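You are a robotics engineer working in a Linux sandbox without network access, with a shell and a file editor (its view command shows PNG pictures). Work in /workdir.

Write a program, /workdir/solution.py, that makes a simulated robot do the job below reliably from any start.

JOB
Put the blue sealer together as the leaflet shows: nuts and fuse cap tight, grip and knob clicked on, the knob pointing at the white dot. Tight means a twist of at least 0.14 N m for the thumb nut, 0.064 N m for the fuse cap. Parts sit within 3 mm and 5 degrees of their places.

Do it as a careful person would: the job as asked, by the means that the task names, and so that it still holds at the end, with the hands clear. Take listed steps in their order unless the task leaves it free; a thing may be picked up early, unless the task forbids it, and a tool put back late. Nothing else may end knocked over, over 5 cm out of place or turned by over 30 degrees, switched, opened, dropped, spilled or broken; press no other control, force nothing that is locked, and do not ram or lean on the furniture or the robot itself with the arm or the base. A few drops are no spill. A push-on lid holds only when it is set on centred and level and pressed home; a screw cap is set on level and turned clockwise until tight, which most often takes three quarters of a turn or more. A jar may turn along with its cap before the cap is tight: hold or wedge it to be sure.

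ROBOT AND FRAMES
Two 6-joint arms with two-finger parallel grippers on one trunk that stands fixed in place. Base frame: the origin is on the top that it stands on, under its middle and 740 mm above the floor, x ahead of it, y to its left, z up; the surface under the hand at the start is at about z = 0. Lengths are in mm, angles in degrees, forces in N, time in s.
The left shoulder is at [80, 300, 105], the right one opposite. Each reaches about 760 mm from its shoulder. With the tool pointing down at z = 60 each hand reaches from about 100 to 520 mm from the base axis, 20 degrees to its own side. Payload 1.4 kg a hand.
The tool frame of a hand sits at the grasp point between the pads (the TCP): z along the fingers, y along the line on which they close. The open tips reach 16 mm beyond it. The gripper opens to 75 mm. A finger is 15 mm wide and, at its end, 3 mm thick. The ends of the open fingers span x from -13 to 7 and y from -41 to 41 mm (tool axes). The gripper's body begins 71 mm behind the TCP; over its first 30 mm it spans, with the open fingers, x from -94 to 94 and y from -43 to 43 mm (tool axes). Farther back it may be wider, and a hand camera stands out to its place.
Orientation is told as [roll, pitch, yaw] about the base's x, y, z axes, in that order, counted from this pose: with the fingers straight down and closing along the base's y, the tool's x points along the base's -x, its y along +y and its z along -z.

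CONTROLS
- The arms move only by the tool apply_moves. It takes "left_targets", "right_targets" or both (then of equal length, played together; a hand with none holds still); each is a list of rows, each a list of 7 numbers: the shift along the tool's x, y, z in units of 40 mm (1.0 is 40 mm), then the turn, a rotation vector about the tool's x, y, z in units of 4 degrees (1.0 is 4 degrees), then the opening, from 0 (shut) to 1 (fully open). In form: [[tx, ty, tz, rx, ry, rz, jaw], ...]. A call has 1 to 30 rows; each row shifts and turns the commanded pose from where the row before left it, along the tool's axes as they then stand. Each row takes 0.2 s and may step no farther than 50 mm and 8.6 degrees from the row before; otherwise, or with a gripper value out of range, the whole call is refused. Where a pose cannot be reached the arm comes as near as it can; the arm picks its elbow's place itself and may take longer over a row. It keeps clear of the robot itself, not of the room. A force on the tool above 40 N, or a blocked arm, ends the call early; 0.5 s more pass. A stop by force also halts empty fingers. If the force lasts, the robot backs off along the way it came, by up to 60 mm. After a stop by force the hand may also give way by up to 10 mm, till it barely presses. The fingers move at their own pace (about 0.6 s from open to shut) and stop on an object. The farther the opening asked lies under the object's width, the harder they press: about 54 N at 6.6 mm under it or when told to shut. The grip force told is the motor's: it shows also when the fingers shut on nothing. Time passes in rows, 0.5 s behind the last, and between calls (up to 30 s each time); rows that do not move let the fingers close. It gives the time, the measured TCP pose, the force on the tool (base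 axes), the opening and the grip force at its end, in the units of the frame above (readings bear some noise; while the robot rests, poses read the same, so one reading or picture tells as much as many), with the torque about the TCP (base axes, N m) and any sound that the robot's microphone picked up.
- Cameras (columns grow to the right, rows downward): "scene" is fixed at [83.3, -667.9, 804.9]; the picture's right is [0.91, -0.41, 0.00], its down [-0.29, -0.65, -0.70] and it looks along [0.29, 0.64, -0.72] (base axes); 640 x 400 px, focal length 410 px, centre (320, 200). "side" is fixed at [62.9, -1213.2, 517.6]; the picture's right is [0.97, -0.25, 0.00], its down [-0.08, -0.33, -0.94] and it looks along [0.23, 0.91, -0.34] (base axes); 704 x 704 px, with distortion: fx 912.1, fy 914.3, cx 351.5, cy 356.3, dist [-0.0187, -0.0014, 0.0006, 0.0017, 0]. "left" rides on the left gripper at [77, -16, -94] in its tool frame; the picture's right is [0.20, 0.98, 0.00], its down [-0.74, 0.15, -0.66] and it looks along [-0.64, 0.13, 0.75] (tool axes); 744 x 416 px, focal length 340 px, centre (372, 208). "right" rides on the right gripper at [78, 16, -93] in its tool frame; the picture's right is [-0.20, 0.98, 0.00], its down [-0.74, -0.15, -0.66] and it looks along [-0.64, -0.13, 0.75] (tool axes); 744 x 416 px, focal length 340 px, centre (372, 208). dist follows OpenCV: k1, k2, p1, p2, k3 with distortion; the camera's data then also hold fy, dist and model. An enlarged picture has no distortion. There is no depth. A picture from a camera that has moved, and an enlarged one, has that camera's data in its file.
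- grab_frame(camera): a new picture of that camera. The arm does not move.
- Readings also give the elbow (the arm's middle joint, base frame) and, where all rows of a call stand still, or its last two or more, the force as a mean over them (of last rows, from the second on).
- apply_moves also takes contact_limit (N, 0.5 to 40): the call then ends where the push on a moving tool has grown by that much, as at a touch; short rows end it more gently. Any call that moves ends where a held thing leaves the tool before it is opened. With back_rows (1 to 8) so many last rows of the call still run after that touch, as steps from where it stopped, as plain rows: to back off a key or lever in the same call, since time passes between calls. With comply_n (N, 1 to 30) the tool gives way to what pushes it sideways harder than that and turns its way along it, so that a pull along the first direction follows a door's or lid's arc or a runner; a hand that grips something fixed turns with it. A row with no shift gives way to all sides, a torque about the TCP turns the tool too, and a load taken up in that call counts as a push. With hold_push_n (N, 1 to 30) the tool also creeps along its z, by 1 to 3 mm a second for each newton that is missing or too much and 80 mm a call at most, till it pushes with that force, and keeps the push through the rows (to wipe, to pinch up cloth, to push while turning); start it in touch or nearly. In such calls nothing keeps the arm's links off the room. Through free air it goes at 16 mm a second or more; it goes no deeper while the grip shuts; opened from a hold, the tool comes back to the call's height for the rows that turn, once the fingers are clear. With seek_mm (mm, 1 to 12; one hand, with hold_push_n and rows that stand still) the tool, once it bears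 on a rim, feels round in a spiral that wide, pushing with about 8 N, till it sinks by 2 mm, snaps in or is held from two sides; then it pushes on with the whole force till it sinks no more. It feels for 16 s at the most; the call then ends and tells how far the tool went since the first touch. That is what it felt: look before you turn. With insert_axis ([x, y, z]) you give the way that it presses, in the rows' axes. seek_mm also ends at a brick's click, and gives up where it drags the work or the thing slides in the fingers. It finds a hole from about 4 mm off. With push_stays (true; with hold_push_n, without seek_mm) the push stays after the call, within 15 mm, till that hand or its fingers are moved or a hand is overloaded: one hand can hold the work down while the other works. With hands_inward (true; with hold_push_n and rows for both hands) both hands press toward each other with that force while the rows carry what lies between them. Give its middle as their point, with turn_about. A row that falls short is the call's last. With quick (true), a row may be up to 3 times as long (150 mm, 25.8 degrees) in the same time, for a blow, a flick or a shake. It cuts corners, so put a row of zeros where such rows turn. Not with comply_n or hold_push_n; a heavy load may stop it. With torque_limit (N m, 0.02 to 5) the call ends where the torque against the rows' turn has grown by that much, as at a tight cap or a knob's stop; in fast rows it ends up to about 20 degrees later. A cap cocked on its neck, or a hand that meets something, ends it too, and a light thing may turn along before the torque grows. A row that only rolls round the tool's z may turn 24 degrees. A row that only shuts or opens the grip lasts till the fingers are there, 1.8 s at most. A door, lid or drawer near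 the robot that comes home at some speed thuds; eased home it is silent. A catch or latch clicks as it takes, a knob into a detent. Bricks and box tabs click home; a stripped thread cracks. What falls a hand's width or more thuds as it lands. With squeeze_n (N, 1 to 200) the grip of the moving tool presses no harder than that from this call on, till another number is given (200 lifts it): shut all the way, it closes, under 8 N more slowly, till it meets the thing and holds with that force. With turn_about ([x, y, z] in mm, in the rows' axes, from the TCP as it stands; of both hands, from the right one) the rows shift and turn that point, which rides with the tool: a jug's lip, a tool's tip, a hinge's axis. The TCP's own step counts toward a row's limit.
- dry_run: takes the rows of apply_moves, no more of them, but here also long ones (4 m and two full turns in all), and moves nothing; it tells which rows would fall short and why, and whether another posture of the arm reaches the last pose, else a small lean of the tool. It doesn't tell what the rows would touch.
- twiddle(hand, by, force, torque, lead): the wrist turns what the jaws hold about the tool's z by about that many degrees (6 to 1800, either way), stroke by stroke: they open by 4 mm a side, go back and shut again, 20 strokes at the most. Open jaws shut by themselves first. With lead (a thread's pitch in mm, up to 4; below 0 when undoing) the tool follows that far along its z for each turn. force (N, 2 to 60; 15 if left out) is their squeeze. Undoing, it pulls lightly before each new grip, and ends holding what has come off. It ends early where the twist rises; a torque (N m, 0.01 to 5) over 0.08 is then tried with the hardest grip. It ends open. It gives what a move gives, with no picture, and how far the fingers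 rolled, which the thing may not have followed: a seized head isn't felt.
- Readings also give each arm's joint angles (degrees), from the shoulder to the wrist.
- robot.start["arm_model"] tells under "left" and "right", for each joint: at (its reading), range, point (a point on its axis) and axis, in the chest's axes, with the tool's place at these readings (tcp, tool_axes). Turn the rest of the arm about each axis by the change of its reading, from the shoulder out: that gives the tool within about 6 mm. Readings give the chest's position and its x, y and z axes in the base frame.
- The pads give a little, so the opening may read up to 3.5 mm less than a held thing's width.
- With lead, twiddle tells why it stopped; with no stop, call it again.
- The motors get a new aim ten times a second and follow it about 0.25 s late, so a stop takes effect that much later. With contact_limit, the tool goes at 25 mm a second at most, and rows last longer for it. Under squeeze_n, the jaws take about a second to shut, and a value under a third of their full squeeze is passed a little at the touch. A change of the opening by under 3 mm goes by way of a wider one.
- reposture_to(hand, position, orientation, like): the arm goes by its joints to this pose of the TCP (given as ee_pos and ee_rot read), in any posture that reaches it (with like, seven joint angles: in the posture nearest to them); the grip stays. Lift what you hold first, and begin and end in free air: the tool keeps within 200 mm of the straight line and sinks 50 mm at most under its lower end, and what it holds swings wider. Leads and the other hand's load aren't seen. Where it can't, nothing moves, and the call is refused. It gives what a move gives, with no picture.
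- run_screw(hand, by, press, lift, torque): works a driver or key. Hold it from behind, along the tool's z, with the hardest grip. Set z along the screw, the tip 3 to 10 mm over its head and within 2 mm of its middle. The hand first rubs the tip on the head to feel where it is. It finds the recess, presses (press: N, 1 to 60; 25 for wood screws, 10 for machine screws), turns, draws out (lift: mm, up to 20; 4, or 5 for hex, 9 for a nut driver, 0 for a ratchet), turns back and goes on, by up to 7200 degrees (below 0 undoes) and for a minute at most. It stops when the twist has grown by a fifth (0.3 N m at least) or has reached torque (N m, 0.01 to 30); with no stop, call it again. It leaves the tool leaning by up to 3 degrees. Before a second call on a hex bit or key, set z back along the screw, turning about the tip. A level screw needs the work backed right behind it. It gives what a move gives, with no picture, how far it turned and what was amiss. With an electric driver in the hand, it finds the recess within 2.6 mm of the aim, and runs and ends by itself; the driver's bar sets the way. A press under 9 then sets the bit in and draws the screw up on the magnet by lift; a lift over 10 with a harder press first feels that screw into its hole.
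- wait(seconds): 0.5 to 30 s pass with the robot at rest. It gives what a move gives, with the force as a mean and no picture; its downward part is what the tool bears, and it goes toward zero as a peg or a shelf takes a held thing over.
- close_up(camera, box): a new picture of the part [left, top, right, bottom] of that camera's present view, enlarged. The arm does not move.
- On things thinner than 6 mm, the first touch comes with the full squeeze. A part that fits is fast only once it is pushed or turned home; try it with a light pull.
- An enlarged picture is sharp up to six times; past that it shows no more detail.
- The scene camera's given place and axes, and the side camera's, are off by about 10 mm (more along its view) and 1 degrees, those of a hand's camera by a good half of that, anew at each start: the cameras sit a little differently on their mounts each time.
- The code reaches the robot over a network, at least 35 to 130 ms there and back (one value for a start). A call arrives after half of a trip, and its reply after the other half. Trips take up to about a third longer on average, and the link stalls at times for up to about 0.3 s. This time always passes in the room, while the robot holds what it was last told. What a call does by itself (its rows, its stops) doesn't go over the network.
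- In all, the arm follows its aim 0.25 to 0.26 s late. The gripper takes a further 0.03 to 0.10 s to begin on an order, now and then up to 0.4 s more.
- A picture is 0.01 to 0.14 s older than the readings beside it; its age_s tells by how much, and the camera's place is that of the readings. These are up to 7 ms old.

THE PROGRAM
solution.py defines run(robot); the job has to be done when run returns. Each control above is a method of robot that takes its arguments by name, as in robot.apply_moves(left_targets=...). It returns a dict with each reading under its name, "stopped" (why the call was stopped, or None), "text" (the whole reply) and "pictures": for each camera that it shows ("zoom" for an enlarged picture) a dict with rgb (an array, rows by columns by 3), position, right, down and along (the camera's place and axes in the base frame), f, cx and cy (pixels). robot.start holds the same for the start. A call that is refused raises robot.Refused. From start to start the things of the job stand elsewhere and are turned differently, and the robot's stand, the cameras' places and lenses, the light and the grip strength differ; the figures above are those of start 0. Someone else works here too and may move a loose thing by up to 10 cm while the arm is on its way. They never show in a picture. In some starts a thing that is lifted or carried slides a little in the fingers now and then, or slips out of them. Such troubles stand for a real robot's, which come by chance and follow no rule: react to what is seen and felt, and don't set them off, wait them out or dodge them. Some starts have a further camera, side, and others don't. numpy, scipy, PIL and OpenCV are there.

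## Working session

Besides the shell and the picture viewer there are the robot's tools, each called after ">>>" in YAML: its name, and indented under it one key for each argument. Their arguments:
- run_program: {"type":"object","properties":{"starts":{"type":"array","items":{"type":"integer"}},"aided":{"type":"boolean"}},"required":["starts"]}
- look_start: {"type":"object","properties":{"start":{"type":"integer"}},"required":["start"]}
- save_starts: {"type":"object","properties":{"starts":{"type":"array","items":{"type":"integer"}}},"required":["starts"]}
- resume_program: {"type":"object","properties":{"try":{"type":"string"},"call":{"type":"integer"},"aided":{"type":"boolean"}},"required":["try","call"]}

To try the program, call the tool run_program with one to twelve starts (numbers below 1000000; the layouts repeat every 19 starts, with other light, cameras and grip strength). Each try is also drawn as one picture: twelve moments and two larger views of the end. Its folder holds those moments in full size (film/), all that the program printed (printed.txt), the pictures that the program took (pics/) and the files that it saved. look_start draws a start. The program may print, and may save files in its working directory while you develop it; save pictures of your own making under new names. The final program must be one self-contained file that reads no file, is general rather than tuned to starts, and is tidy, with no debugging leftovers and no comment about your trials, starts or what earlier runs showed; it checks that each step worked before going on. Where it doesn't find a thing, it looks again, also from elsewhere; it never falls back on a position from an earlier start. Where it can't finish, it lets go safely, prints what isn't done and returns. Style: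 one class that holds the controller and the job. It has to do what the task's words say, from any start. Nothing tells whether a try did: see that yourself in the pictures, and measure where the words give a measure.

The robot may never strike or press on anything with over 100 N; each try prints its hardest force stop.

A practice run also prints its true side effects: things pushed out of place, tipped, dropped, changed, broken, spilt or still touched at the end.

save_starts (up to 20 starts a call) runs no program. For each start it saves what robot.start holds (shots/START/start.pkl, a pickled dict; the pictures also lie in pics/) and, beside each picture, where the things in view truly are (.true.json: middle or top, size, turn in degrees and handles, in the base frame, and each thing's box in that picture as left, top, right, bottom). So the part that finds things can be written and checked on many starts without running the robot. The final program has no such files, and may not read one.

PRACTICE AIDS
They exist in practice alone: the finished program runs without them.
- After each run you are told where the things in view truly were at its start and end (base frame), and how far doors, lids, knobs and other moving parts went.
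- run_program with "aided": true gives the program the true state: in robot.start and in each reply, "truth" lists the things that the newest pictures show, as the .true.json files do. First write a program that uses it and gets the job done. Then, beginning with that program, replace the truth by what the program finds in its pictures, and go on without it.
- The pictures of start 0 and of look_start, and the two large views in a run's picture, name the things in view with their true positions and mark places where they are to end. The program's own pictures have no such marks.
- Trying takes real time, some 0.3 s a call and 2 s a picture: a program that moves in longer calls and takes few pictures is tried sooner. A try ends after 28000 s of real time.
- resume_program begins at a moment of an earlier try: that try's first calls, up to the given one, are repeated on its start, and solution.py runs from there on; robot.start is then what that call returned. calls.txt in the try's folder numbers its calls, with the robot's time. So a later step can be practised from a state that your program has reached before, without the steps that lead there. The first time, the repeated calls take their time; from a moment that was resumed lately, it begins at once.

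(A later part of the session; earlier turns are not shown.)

View /workdir/pics/s.png

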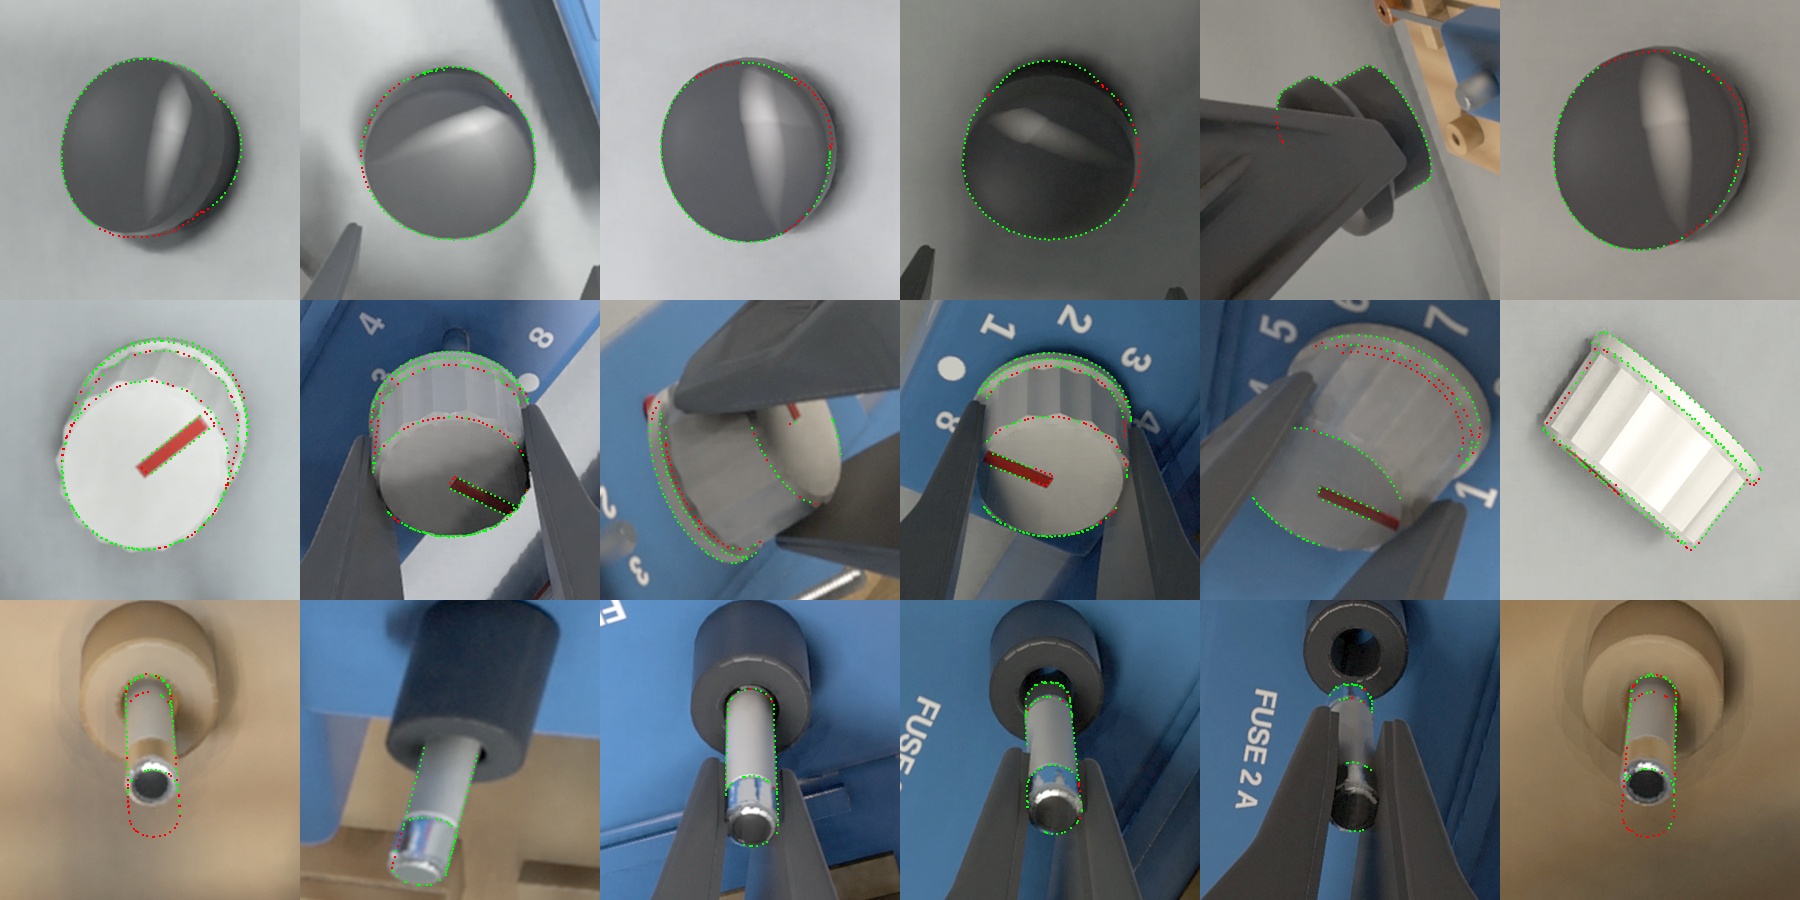

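```bash
cd /workdir; wc src/*.py; cat src/a_geometry.py src/b_vision.py
```

```text
   169    991   7002 src/a_geometry.py
   308   2388  18075 src/b_vision.py
   209   2175  14733 src/c_models.py
   462   2971  26706 src/d_job.py
   186   1427  11413 src/e_find.py
   123   1001   8562 src/f_plan.py
   299   1991  17676 src/g_handle.py
   242   1555  13802 src/h_fit.py
  1998  14499 117969 total
"""Puts the blue sealer together with two arms.

Every thing is modelled as a few convex bodies whose edges are fitted to the hand cameras' pictures.
The fingers calibrate the cameras' mounts and the sealer's base calibrates the arms. Each part is then
found, picked, measured in the hand, set in its place and checked, in the order of the leaflet.
Lengths are in mm and angles in degrees; a pose is a 4 x 4 matrix.
"""
from dataclasses import dataclass
from types import SimpleNamespace

import cv2
import numpy as np
from scipy import fft
from scipy.optimize import least_squares
from scipy.spatial import ConvexHull
from scipy.spatial.distance import cdist
from scipy.spatial.transform import Rotation

# ---------------------------------------------------------------- geometry

X, Y, Z = range(3)
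SAME = np.eye(4)
DOWN = np.diag([-1.0, 1, -1, 1])


def shift(x=0.0, y=0.0, z=0.0):
    offset = np.stack(np.broadcast_arrays(x, y, z), -1)
    pose = np.tile(SAME, offset.shape[:-1] + (1, 1))
    pose[..., :3, 3] = offset
    return pose


def turn(axis, degrees):
    angle = np.radians(degrees)
    pose = np.tile(SAME, angle.shape + (1, 1))
    a, b = (axis + 1) % 3, (axis + 2) % 3
    pose[..., a, a] = pose[..., b, b] = np.cos(angle)
    pose[..., a, b], pose[..., b, a] = -np.sin(angle), np.sin(angle)
    return pose


def nudge(step):
    """The motion given by a shift and a rotation vector."""
    step = np.asarray(step, float)
    pose = shift(*step.T[:3])
    pose[..., :3, :3] = Rotation.from_rotvec(step[..., 3:], degrees=True).as_matrix()
    return pose


def step_between(one, other):
    """The shift and rotation vector, in the axes of one pose, that lead to the other."""
    pose = inverse(one) @ other
    return np.concatenate([pose[..., :3, 3], Rotation.from_matrix(pose[..., :3, :3]).as_rotvec(degrees=True)], -1)


def inverse(pose):
    return np.linalg.inv(pose)


def apply(pose, points):
    return np.asarray(points, float) @ np.swapaxes(pose[..., :3, :3], -1, -2) + pose[..., None, :3, 3]


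def place_of(pose):
    return pose[..., :3, 3]


def yaw_of(pose):
    return np.degrees(np.arctan2(pose[..., 1, 0], pose[..., 0, 0]))


def levelled(pose, z):
    return shift(*pose[:2, 3], z) @ turn(Z, yaw_of(pose))


def length(vector):
    return np.linalg.norm(vector, axis=-1)


def unit(vector):
    return vector / np.maximum(length(vector), 1e-9)[..., None]


def grid(*values):
    """All combinations of the given values, one to a row."""
    return np.stack(np.meshgrid(*values, indexing="ij"), -1).reshape(-1, len(values)).astype(float)


# ---------------------------------------------------------------- the arms

SIDES = {"left": 1, "right": -1}
OTHER = {"left": "right", "right": "left"}
ROOTS = {hand: shift(60, 300 * side, 105) for hand, side in SIDES.items()}
LOWEST = np.array([-148, -88, -74, -178, -88, -118.0])
HIGHEST = np.array([148, 118, 85, -2, 88, 118.0])
LINKS = ((Y, (20, 0, 0)), (Y, (0, 0, 264)), (Y, (245, 0, 60)), (X, (0, 0, -74)), (Z, (0, 0, 0)))
FLANGE = shift(-44, 0, -166.3) @ DOWN


def links(root, joints):
    """The poses of an arm's links, from the shoulder to the tool."""
    poses = [root @ turn(Z, joints[..., 0])]
    for i, (axis, offset) in enumerate(LINKS, 1):
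        poses.append(poses[-1] @ shift(*offset) @ turn(axis, joints[..., i]))
    return poses + [poses[-1] @ FLANGE]


def tool_at(root, joints):
    return links(root, joints)[-1]


def joints_for(root, tool):
    """The joint angles that bring the tool to a pose; where it is out of reach, the elbow's is out of its range."""
    wrist = inverse(root) @ tool @ inverse(FLANGE)
    x, y, z = np.moveaxis(place_of(wrist), -1, 0)
    swing = np.degrees(np.arctan2(y, x))
    axes = turn(Z, -swing) @ wrist
    pitch = np.arctan2(axes[..., 0, 2], axes[..., 2, 2])
    out, up = np.hypot(x, y) - 20 + 74 * np.sin(pitch), z + 74 * np.cos(pitch)
    span, upper, fore = np.hypot(out, up), 264, np.hypot(245, 60)
    shoulder = np.arctan2(out, up) - np.arccos(np.clip((upper ** 2 + span ** 2 - fore ** 2) / (2 * upper * span), -1, 1))
    elbow = np.arccos(np.clip((span ** 2 - upper ** 2 - fore ** 2) / (2 * upper * fore), -1, 1)) - np.arctan2(245, 60)
    lean, roll = -np.arcsin(np.clip(axes[..., 1, 2], -1, 1)), np.arctan2(axes[..., 1, 0], axes[..., 1, 1])
    return np.degrees(np.stack([np.radians(swing), shoulder, elbow, pitch - shoulder - elbow, lean, roll], -1))


def read_tool(reply, hand):
    roll, pitch, yaw = reply[hand + "_ee_rot"]
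    return shift(*reply[hand + "_ee_pos"]) @ turn(Z, yaw) @ turn(Y, pitch) @ turn(X, roll) @ DOWN


def read_joints(reply, hand):
    """The joint angles, worked out from the tool's pose, which is told more finely than they are."""
    return joints_for(ROOTS[hand], read_tool(reply, hand))


def beads(start, end, radius, count):
    return np.c_[np.linspace(start, end, count), np.full(count, radius)]


# Balls (x, y, z, radius) that fill the links, by the link's number, the left hand, and a finger, from its pad outward.
LINK_BALLS = {1: beads((0, 0, 40), (0, 0, 264), 42, 6), 2: beads((0, 0, 60), (245, 0, 60), 40, 7), 3: beads((50, 0, -74), (72, 0, -74), 42, 2)}
HAND_BALLS = np.r_[beads((-44, 0, -170), (-44, 0, -105), 35, 3), beads((-10, 0, -120), (55, 0, -103), 12, 4), [(80, -16, -100, 22)],
                   beads((6, -32, -76), (6, 32, -76), 15, 4), beads((-82, -32, -82), (-82, 32, -82), 19, 4)]
FINGER_BALLS = np.r_[beads((4, 1.4, 15), (-4, 1.4, 15), 1.4, 4), beads((4.5, 2, 9), (-8, 2, 9), 2, 4),
                     beads((4.5, 2.6, 1), (-14, 2.6, 1), 2.6, 4), beads((4, 3.6, -10), (-22, 3.6, -10), 3.6, 4),
                     beads((2, 6, -24), (-32, 5, -24), 6, 4), beads((0, 10, -42), (-48, 7, -42), 9, 4),
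                     beads((-2, 12, -60), (-88, 6, -62), 12, 5)]


def hand_balls(hand, opening, load=()):
    """The middles, in the tool's frame, and the radii of the balls that fill a hand and what it holds."""
    groups = [HAND_BALLS * [1, SIDES[hand], 1, 1], FINGER_BALLS, FINGER_BALLS * [1, -1, 1, 1], np.reshape(load, (-1, 4))]
    travel = np.outer(np.repeat([0, 0.5, -0.5, 0], [len(group) for group in groups]), (0, 1, 0))
    return np.vstack(groups)[:, :3] + np.multiply.outer(opening, travel), np.vstack(groups)[:, 3]


def arm_balls(hand, root, joints, opening, load=()):
    """The middles and radii of the balls that fill an arm, from the shoulder out."""
    poses = links(root, joints)
    groups = [(link, balls[:, :3], balls[:, 3]) for link, balls in LINK_BALLS.items()] + [(6, *hand_balls(hand, opening, load))]
    return np.concatenate([apply(poses[link], middles) for link, middles, _ in groups], -2), np.concatenate([radii for *_, radii in groups])


def apart(middles, radii, others, sizes):
    """How far each of some sets of balls stays from other balls, less a margin that grows with their size."""
    both = radii[:, None] + sizes
    both += (0.35 * both).clip(None, 25)
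    return np.array([(cdist(balls, others) - both).min() for balls in middles])

# ---------------------------------------------------------------- bodies and pictures

# What makes a material stand out from what lies round it: weights on the logarithms of red, green and blue.
TINTS = {"blue": (-1, 0, 1), "unblue": (1, 0, -1), "brass": (0.5, 0.5, -1), "tan": (0.5, 0.5, -1), "red": (1, -0.5, -0.5),
         "black": (-0.4, -0.4, -0.2), "white": (0.6, 0.4, 0), "grey": (0, 0, 0), "any": (0, 0, 0), None: (0, 0, 0)}
# The materials' own colours: the logarithms of red and of blue over green.
HUES = {"blue": (-0.45, 0.43), "brass": (0.21, -0.92), "tan": (0.24, -0.42), "red": (0.48, -0.35), "black": (0, 0), "grey": (0, 0)}
LOGS = np.log(np.arange(256, dtype=np.float32) + 8)


def solid(corners, tint=None, soft=0.0, creases=False, weight=1.0):
    """A convex body: the hull of its corners, grown by `soft`. Without a tint it only hides things."""
    corners = np.asarray(corners, float)
    hull = ConvexHull(corners)
    face, gone = np.nonzero(hull.neighbors > np.arange(len(hull.neighbors))[:, None])
    one, other = hull.equations[face, :3], hull.equations[hull.neighbors[face, gone], :3]
    a, b = (corners[hull.simplices[face, (gone + k) % 3]] for k in (1, 2))
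    cuts = (length(b - a) // 8 + 1).astype(int) * ((one * other).sum(1) < 0.99999)
    edge = np.repeat(np.arange(len(cuts)), cuts)
    pieces = (b - a)[edge] / cuts[edge, None]
    starts = a[edge] + pieces * (np.arange(len(edge)) - (np.cumsum(cuts) - cuts)[edge])[:, None]
    low, high = corners.min(0) - soft, corners.max(0) + soft
    return SimpleNamespace(corners=corners, tint=tint, soft=soft, creases=creases, weight=weight, middle=(low + high) / 2,
                           half=(high - low) / 2, planes=np.unique(hull.equations.round(5), axis=0) - [0, 0, 0, soft],
                           starts=starts, pieces=pieces, one=one[edge], other=other[edge])


def box(x, y, z, tint=None, soft=0.0, **more):
    return solid(grid(*[(min(span) + soft, max(span) - soft) for span in (x, y, z)]), tint, soft, **more)


def lathe(at, profile, tint=None, axis=Z, **more):
    """A round body about the line through `at`; the profile lists (radius, height)."""
    corners = [(r * np.cos(a), r * np.sin(a), h) for r, h in profile for a in np.arange(36) * np.pi / 18]
    return solid(np.roll(corners, axis - Z, axis=1) + at, tint, **more)


def rod(at, radius, low, high, tint=None, bevel=0.0, **more):
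    return lathe(at, [(radius, low), (radius, high - bevel), (radius - bevel, high)], tint, **more)


def disc(at, radius, tint="any", **more):
    """A round mark, or the mouth of a hole."""
    return rod(at, radius, -0.02, 0.02, tint, **more)


def placed(bodies, pose, tinted=False):
    """The larger bodies of a model, moved to a pose; unless they are `tinted`, as mere obstacles."""
    return [solid(apply(pose, body.corners), body.tint if tinted else None, body.soft, body.creases) for body in bodies if body.half.min() > 0.3]


def edges_of(body, eye, focal, spacing):
    """Points about `spacing` pixels apart on the edges seen from `eye`, their normals, and which are on the rim."""
    rays = body.starts - eye
    first, second = (body.one * rays).sum(1) < 0, (body.other * rays).sum(1) < 0
    rim = first != second
    keep = np.flatnonzero(rim | first & second & ((body.one * body.other).sum(1) < 0.5) & body.creases)
    across = np.cross(body.pieces[keep], unit(rays[keep]))
    pixels = length(across) * focal / length(rays[keep])
    total = np.r_[0, np.cumsum(pixels)]
    marks = np.arange(spacing / 2, total[-1], spacing)
    i = np.searchsorted(total, marks) - 1
    edge = keep[i]
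    normals = unit(across[i])
    normals *= np.sign((normals * (body.one + body.other)[edge]).sum(1))[:, None]
    points = body.starts[edge] + body.pieces[edge] * ((marks - total[i]) / pixels[i])[:, None]
    return points + body.soft * normals * rim[edge, None], normals, rim[edge]


def hidden_by(body, eye, points, margin=0.0):
    far = length(points - eye)
    rays = (points - eye) / far[:, None]
    middle = body.middle - eye
    hit = middle @ middle - (rays @ middle) ** 2 < (length(body.half) + 2 * margin) ** 2
    if hit.any():
        slope = rays[hit] @ body.planes[:, :3].T
        cut = (margin - body.planes[:, :3] @ eye - body.planes[:, 3]) / np.where(abs(slope) < 1e-9, 1e-9, slope)
        enter, leave = np.where(slope <= -1e-9, cut, 0).max(1), np.where(slope > -1e-9, cut, np.inf).min(1)
        hit[hit] = (enter < leave) & (enter < far[hit] - 0.4)
    return hit


def make_view(picture, camera, blockers=()):
    """A picture with its camera's pose and the things (bodies, pose, margin) that may block the sight."""
    rgb = np.asarray(picture["rgb"], np.uint8)
    return SimpleNamespace(rgb=rgb, focal=picture["f"], centre=np.array([picture["cx"], picture["cy"]]) - 0.5,
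                           size=np.array(rgb.shape[1::-1]), camera=camera, blockers=list(blockers))


def project(view, points):
    local = apply(inverse(view.camera), points)
    return local[..., :2] / np.maximum(local[..., 2:], 1e-3) * view.focal + view.centre


def in_sight(view, points):
    pixels = project(view, points)
    seen = ((pixels > 3) & (pixels < view.size - 4)).all(1)
    for bodies, pose, margin in view.blockers:
        back = inverse(pose)
        eye, local = place_of(back @ view.camera), apply(back, points)
        for body in bodies:
            seen[seen] = ~hidden_by(body, eye, local[seen], margin)
    return seen


def on_level(view, pixel, z):
    ray = view.camera[:3, :3] @ np.r_[(pixel - view.centre) / view.focal, 1]
    return place_of(view.camera) + ray * (z - view.camera[2, 3]) / min(ray[2], -0.05)


def sample(image, pixels):
    pixels = np.asarray(pixels, np.float32)
    return cv2.remap(np.float32(image), pixels[..., 0], pixels[..., 1], cv2.INTER_LINEAR, borderMode=cv2.BORDER_REPLICATE)


def outline(view, bodies, pose, spacing=4.0):
    """The edges of a model that a view should show: not those that are hidden or lie against their own material."""
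    eye = place_of(inverse(pose) @ view.camera)
    found = {i: edges_of(body, eye, view.focal, spacing) for i, body in enumerate(bodies) if body.tint}
    owner = np.concatenate([np.full(len(edges[0]), i) for i, edges in found.items()])
    points, normals, rim = (np.concatenate(x) for x in zip(*found.values()))
    seen, tints = in_sight(view, apply(pose, points)), np.array([TINTS[body.tint] for body in bodies])[owner] * rim[:, None]
    behind = eye + 3 * (points + 0.5 * normals - eye)
    for i, body in enumerate(bodies):
        test = seen & (owner != i)
        alike = (tints[test] @ TINTS[body.tint] > 0) & (tints[test] == TINTS[body.tint]).all(1)
        seen[test] = ~hidden_by(body, eye, np.where(alike[:, None], behind[test], points[test]))
    owner, points = owner[seen], points[seen]
    return SimpleNamespace(view=view, owner=owner, points=points, pixels=project(view, apply(pose, points)),
                           normals=unit(normals[seen] @ (inverse(view.camera) @ pose)[:2, :3].T),
                           weights=np.array([body.weight for body in bodies])[owner], tints=tints[seen], rim=rim[seen])


def trace(edges, reach):
    """Adds to an outline the edges that its picture shows across it, up to `reach` pixels away."""
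    steps = np.arange(-reach - 3, reach + 4)
    lines = edges.pixels[:, None] + steps[:, None] * edges.normals[:, None]
    beside = edges.normals[:, None, ::-1] * [1, -1]
    colour = sum(np.split(sample(edges.view.rgb, np.vstack([lines + k * beside for k in (-1.2, 0, 1.2)])), 3)) / 3
    slope = length(colour[:, 3:-1] - colour[:, 1:-3])
    before, peak, after = slope[:, :-2], slope[:, 1:-1], slope[:, 2:]
    contrast = (peak / (colour[:, 3:-3].mean(2) + 25)) ** 2
    tint = np.einsum("nlc,nc->nl", np.log(colour + 8), edges.tints)
    stands_out = np.where(edges.tints.any(1)[:, None], np.clip((tint[:, :-6] - tint[:, 6:]) / 0.2, 0, 1), 1)
    edges.strength = ((peak > before) & (peak >= after)) * stands_out * contrast / (contrast + 0.12 ** 2)
    edges.offsets = steps[3:-3] + np.clip((before - after) / np.minimum(2 * (before + after - 2 * peak), -1e-6), -0.5, 0.5)
    return edges


def match(edges, pose, blur):
    """How far each point lies from its edge (pixels), how surely, and how that changes with the pose."""
    local = inverse(edges.view.camera) @ pose
    points = apply(local, edges.points)
    flat = points[:, :2] / points[:, 2:]
    gaps = edges.offsets - ((flat * edges.view.focal + edges.view.centre - edges.pixels) * edges.normals).sum(1)[:, None]
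    odds = edges.strength * np.exp(-0.5 * (gaps / blur) ** 2)
    total = odds.sum(1)
    push = np.c_[edges.normals, -(flat * edges.normals).sum(1)] * edges.view.focal / points[:, 2:] @ local[:3, :3]
    return (odds * gaps).sum(1) / (total + 1e-9), 1.2 * total / (total + 0.2), np.c_[push, np.radians(np.cross(edges.points, push))]


def fit(views, bodies, guess, slack, reach=6.0, start=None, axes=None):
    """Fits a model's edges to pictures. `slack` is how far the guess may be off along and about its axes (or those
    of `axes`) and `reach` how many pixels to search. Gives the pose and the share of its edges that were met."""
    pose = guess if start is None else start
    spin = np.kron(np.eye(2), guess[:3, :3].T @ (guess if axes is None else axes)[:3, :3])
    stiffness = spin / np.square(slack) @ spin.T
    for stage in np.geomspace(reach, 2.5, 2 + int(np.log2(reach / 2.5))):
        outlines = [outline(view, bodies, pose) for view in views]
        outlines = [trace(edges, int(1.5 * stage + 1)) for edges in outlines if len(edges.points)]
        if not outlines:
            return guess, 0.0
        weights = np.concatenate([edges.weights for edges in outlines])
        for blur in np.geomspace(stage / 1.5, stage / 3, 6):
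            gap, sure, change = (np.concatenate(x) for x in zip(*(match(edges, pose, blur) for edges in outlines)))
            trust = sure * weights / (2 * blur) ** 2
            pull = change.T @ (trust * gap) - stiffness @ step_between(guess, pose)
            pose = pose @ nudge(np.linalg.solve(change.T * trust @ change + stiffness, pull))
    return pose, float(sure @ weights / max(weights.sum(), 60))


def edge_field(logs, tint, blur):
    """Which way a tint falls off at each pixel, as complex numbers up to 1; without a tint, with doubled angles."""
    level = cv2.GaussianBlur(logs @ np.float32(tint if any(tint) else (0.4, 0.4, 0.2)), (0, 0), blur)
    right, down = (cv2.Sobel(level, -1, k, 1 - k, scale=-(blur + 0.5) / 8) for k in (1, 0))
    size = np.sqrt(right ** 2 + down ** 2 + (0.08 if any(tint) else 0.04) ** 2)
    fall = cv2.merge([right / size, down / size]).view(np.complex64)[..., 0]
    return fall if any(tint) else fall ** 2


def search(views, bodies, pose, steps, blur, fewest=12):
    """Of the poses that the steps lead to, the one whose edges the pictures bear out best, and how well (up to 1)."""
    poses, scores, total = pose @ nudge(steps), np.zeros(len(steps)), 0
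    for view in views:
        edges, frames = outline(view, bodies, pose, 1.5 + 2 * blur), np.float32(inverse(view.camera) @ poses)
        if not len(edges.points):
            continue
        total += edges.weights.sum()
        x, y, z = (frames[:, row] @ np.float32(np.c_[edges.points, np.ones(len(edges.points))]).T for row in range(3))
        u, v = ((p / z * view.focal + float(middle + 1.5)).clip(0, int(size) + 1).astype(np.int32)
                for p, middle, size in zip((x, y), view.centre, view.size))
        left, top = (max(0, p.min() - 3 - int(3 * blur)) for p in (u, v))
        logs = LOGS[view.rgb[top:v.max() + 3 + int(3 * blur), left:u.max() + 3 + int(3 * blur)]]
        cells = (v - top) * (logs.shape[1] + 2) + u - left
        for tint in np.unique(edges.tints, axis=0):
            some = (edges.tints == tint).all(1)
            normals = (edges.normals[some] @ [1, -1j]) ** (1 if any(tint) else 2) * edges.weights[some]
            scores += (np.pad(edge_field(logs, tint, blur), 1).take(cells[:, some]) @ np.complex64(normals)).real
    return poses[scores.argmax()], scores.max() / max(total, fewest)


def steps_round(pose, view, across, depth=(0,), tilt=(0,), yaw=(0,), along=None):
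    """Trial steps from a pose: along and across the thing, up and down the line of sight, and turns."""
    steps = grid(across if along is None else along, across, depth, tilt, tilt, yaw)
    steps[:, :3] = steps[:, :3] * [1, 1, 0] + steps[:, 2:3] * unit(place_of(inverse(pose) @ view.camera))
    return steps


def spaced(limit, step):
    return np.arange(-(limit // step), limit // step + 1) * float(step)


def flattened(views, area, level, scale):
    """The pictures laid flat at a level (logarithms of their colours), each with its share in every cell."""
    xs, ys = (np.arange(*span, scale) for span in area)
    coarse = grid(ys[2::5], xs[2::5], [level])[:, [1, 0, 2]]
    cells = np.array([(scale, 0, xs[0]), (0, scale, ys[0]), (0, 0, level), (0, 0, 1)])
    flats, worths = [], []
    for view in views:
        sight = place_of(view.camera) - coarse
        worth = (in_sight(view, coarse) * unit(sight)[:, 2].clip(0) ** 3 * (300 / length(sight)) ** 2).reshape(len(ys[2::5]), -1)
        if worth.any():
            lens = np.array([(view.focal, 0, view.centre[0], 0), (0, view.focal, view.centre[1], 0), (0, 0, 1, 0)])
            flats.append(cv2.warpPerspective(LOGS[view.rgb], lens @ inverse(view.camera) @ cells, (len(xs), len(ys)),
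                                             flags=cv2.WARP_INVERSE_MAP | cv2.INTER_LINEAR, borderMode=cv2.BORDER_REPLICATE))
            worths.append(cv2.resize(cv2.erode(np.float32(worth), np.ones((2, 2))), (len(xs), len(ys))))
    total = sum(worths) + 0.01
    return [(flat, worth / total) for flat, worth in zip(flats, worths)]


def scan(views, bodies, rest, area, period, count):
    """The likeliest places on the table for a model that lies as `rest` says, with their scores.
    The pictures are laid flat at the height of its outline, which is then tried at every place and turn."""
    above = SimpleNamespace(camera=shift(0, 0, 3000) @ turn(X, 180), focal=3000, centre=np.array([500, 500]),
                            size=np.array([1000, 1000]), blockers=[])
    edges = outline(above, bodies, rest, 2)
    points = apply(rest, edges.points)
    level, radius = np.median(points[:, 2]), length(points[:, :2]).max()
    scale = max(1.5, radius / 32)
    near = abs(points[:, 2] - level) < 12
    spots, normals = points[near, :2] @ [1, 1j] / scale, edges.normals[near] @ [1, -1j]
    tints, weights = edges.tints[near], edges.weights[near] / edges.weights[near].sum()
    flats = flattened(views, area, level, scale)
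    if not flats:
        return []
    size, half = flats[0][1].shape, int(radius / scale) + 2
    shape = [fft.next_fast_len(side + half) for side in size]
    spectra = {tuple(tint): fft.fft2(sum(edge_field(logs, tint, 0.9) * share for logs, share in flats), shape)
               for tint in np.unique(tints, axis=0)}
    best, yaws = np.zeros(size), np.zeros(size)
    for yaw in np.arange(0, max(period, 1), np.degrees(2 * scale / radius)):
        spin, product = np.exp(1j * np.radians(yaw)), 0
        for tint, spectrum in spectra.items():
            some = (tints == tint).all(1)
            at, stamp = (spots[some] * spin).round(), np.zeros(shape, np.complex64)
            np.add.at(stamp, (at.imag.astype(int), at.real.astype(int)), weights[some] * (normals[some] * spin) ** (1 if any(tint) else 2))
            product = product + spectrum * fft.fft2(stamp).conj()
        score = fft.ifft2(product).real[:size[0], :size[1]]
        best, yaws = np.maximum(best, score), np.where(score > best, yaw, yaws)
    peaks = np.argwhere((best == cv2.dilate(best, np.ones((half // 2 + 5,) * 2))) & (best > 0.1))
    peaks = sorted(map(tuple, peaks), key=lambda peak: -best[peak])[:count]
    return [(shift(area[0][0] + column * scale, area[1][0] + row * scale) @ turn(Z, yaws[row, column]) @ rest, best[row, column])
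            for row, column in peaks]


def corners_of(bodies, inward=0.0):
    return np.vstack([body.middle + (body.half - inward).clip(0) * grid([-1, 1], [-1, 1], [-1, 1]) for body in bodies])


def marks_of(bodies):
    """A few points that stand for a model: its middle, its ends or its corners, by its size."""
    corners = np.vstack([body.corners for body in bodies if body.tint])
    low, high = corners.min(0), corners.max(0)
    return grid(*[(a, b) if b - a > 60 else [(a + b) / 2] for a, b in zip(low, high)])


def best_views(views, bodies, pose, count):
    """The views that show most of a model, from near and from above."""
    points = apply(pose, corners_of(bodies[:3], 3))
    points = np.vstack([points, (points + points.mean(0)) / 2])
    sights = np.array([place_of(view.camera) - points.mean(0) for view in views])
    worth = np.array([in_sight(view, points).mean() ** 3 * view.focal for view in views]) * unit(sights)[:, 2] / length(sights).clip(200)
    return [views[i] for i in np.argsort(-worth)[:count] if worth[i] > max(0.1, 0.3 * worth.max())]


def likeness(view, bodies, pose):
    """How well a picture shows a model at a pose: its edges, its first body's tint and how much of it is in sight."""
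    pixel = view.focal / length(place_of(view.camera) - place_of(pose))
    edges = outline(view, bodies, pose)
    rim = (edges.owner == 0) & edges.tints.any(1)
    tinted = 1.0
    if rim.any():
        inside, outside = (np.log(sample(view.rgb, (edges.pixels + mm * pixel * edges.normals)[None, rim])[0] + 8) for mm in (-3, 7))
        tinted = np.clip(np.median(((inside - outside) * edges.tints[rim]).sum(1)) / (0.3 if bodies[0].tint == "black" else 0.15), 0.4, 1)
    whole = outline(SimpleNamespace(**{**vars(view), "blockers": [], "centre": view.centre + 1000, "size": view.size + 2000}), bodies, pose)
    shown = min(1, edges.weights.sum() / (0.7 * whole.weights.sum() + 1e-9))
    return search([view], bodies, pose, np.zeros((1, 6)), max(0.7, 0.3 * pixel))[1] * tinted * shown
```

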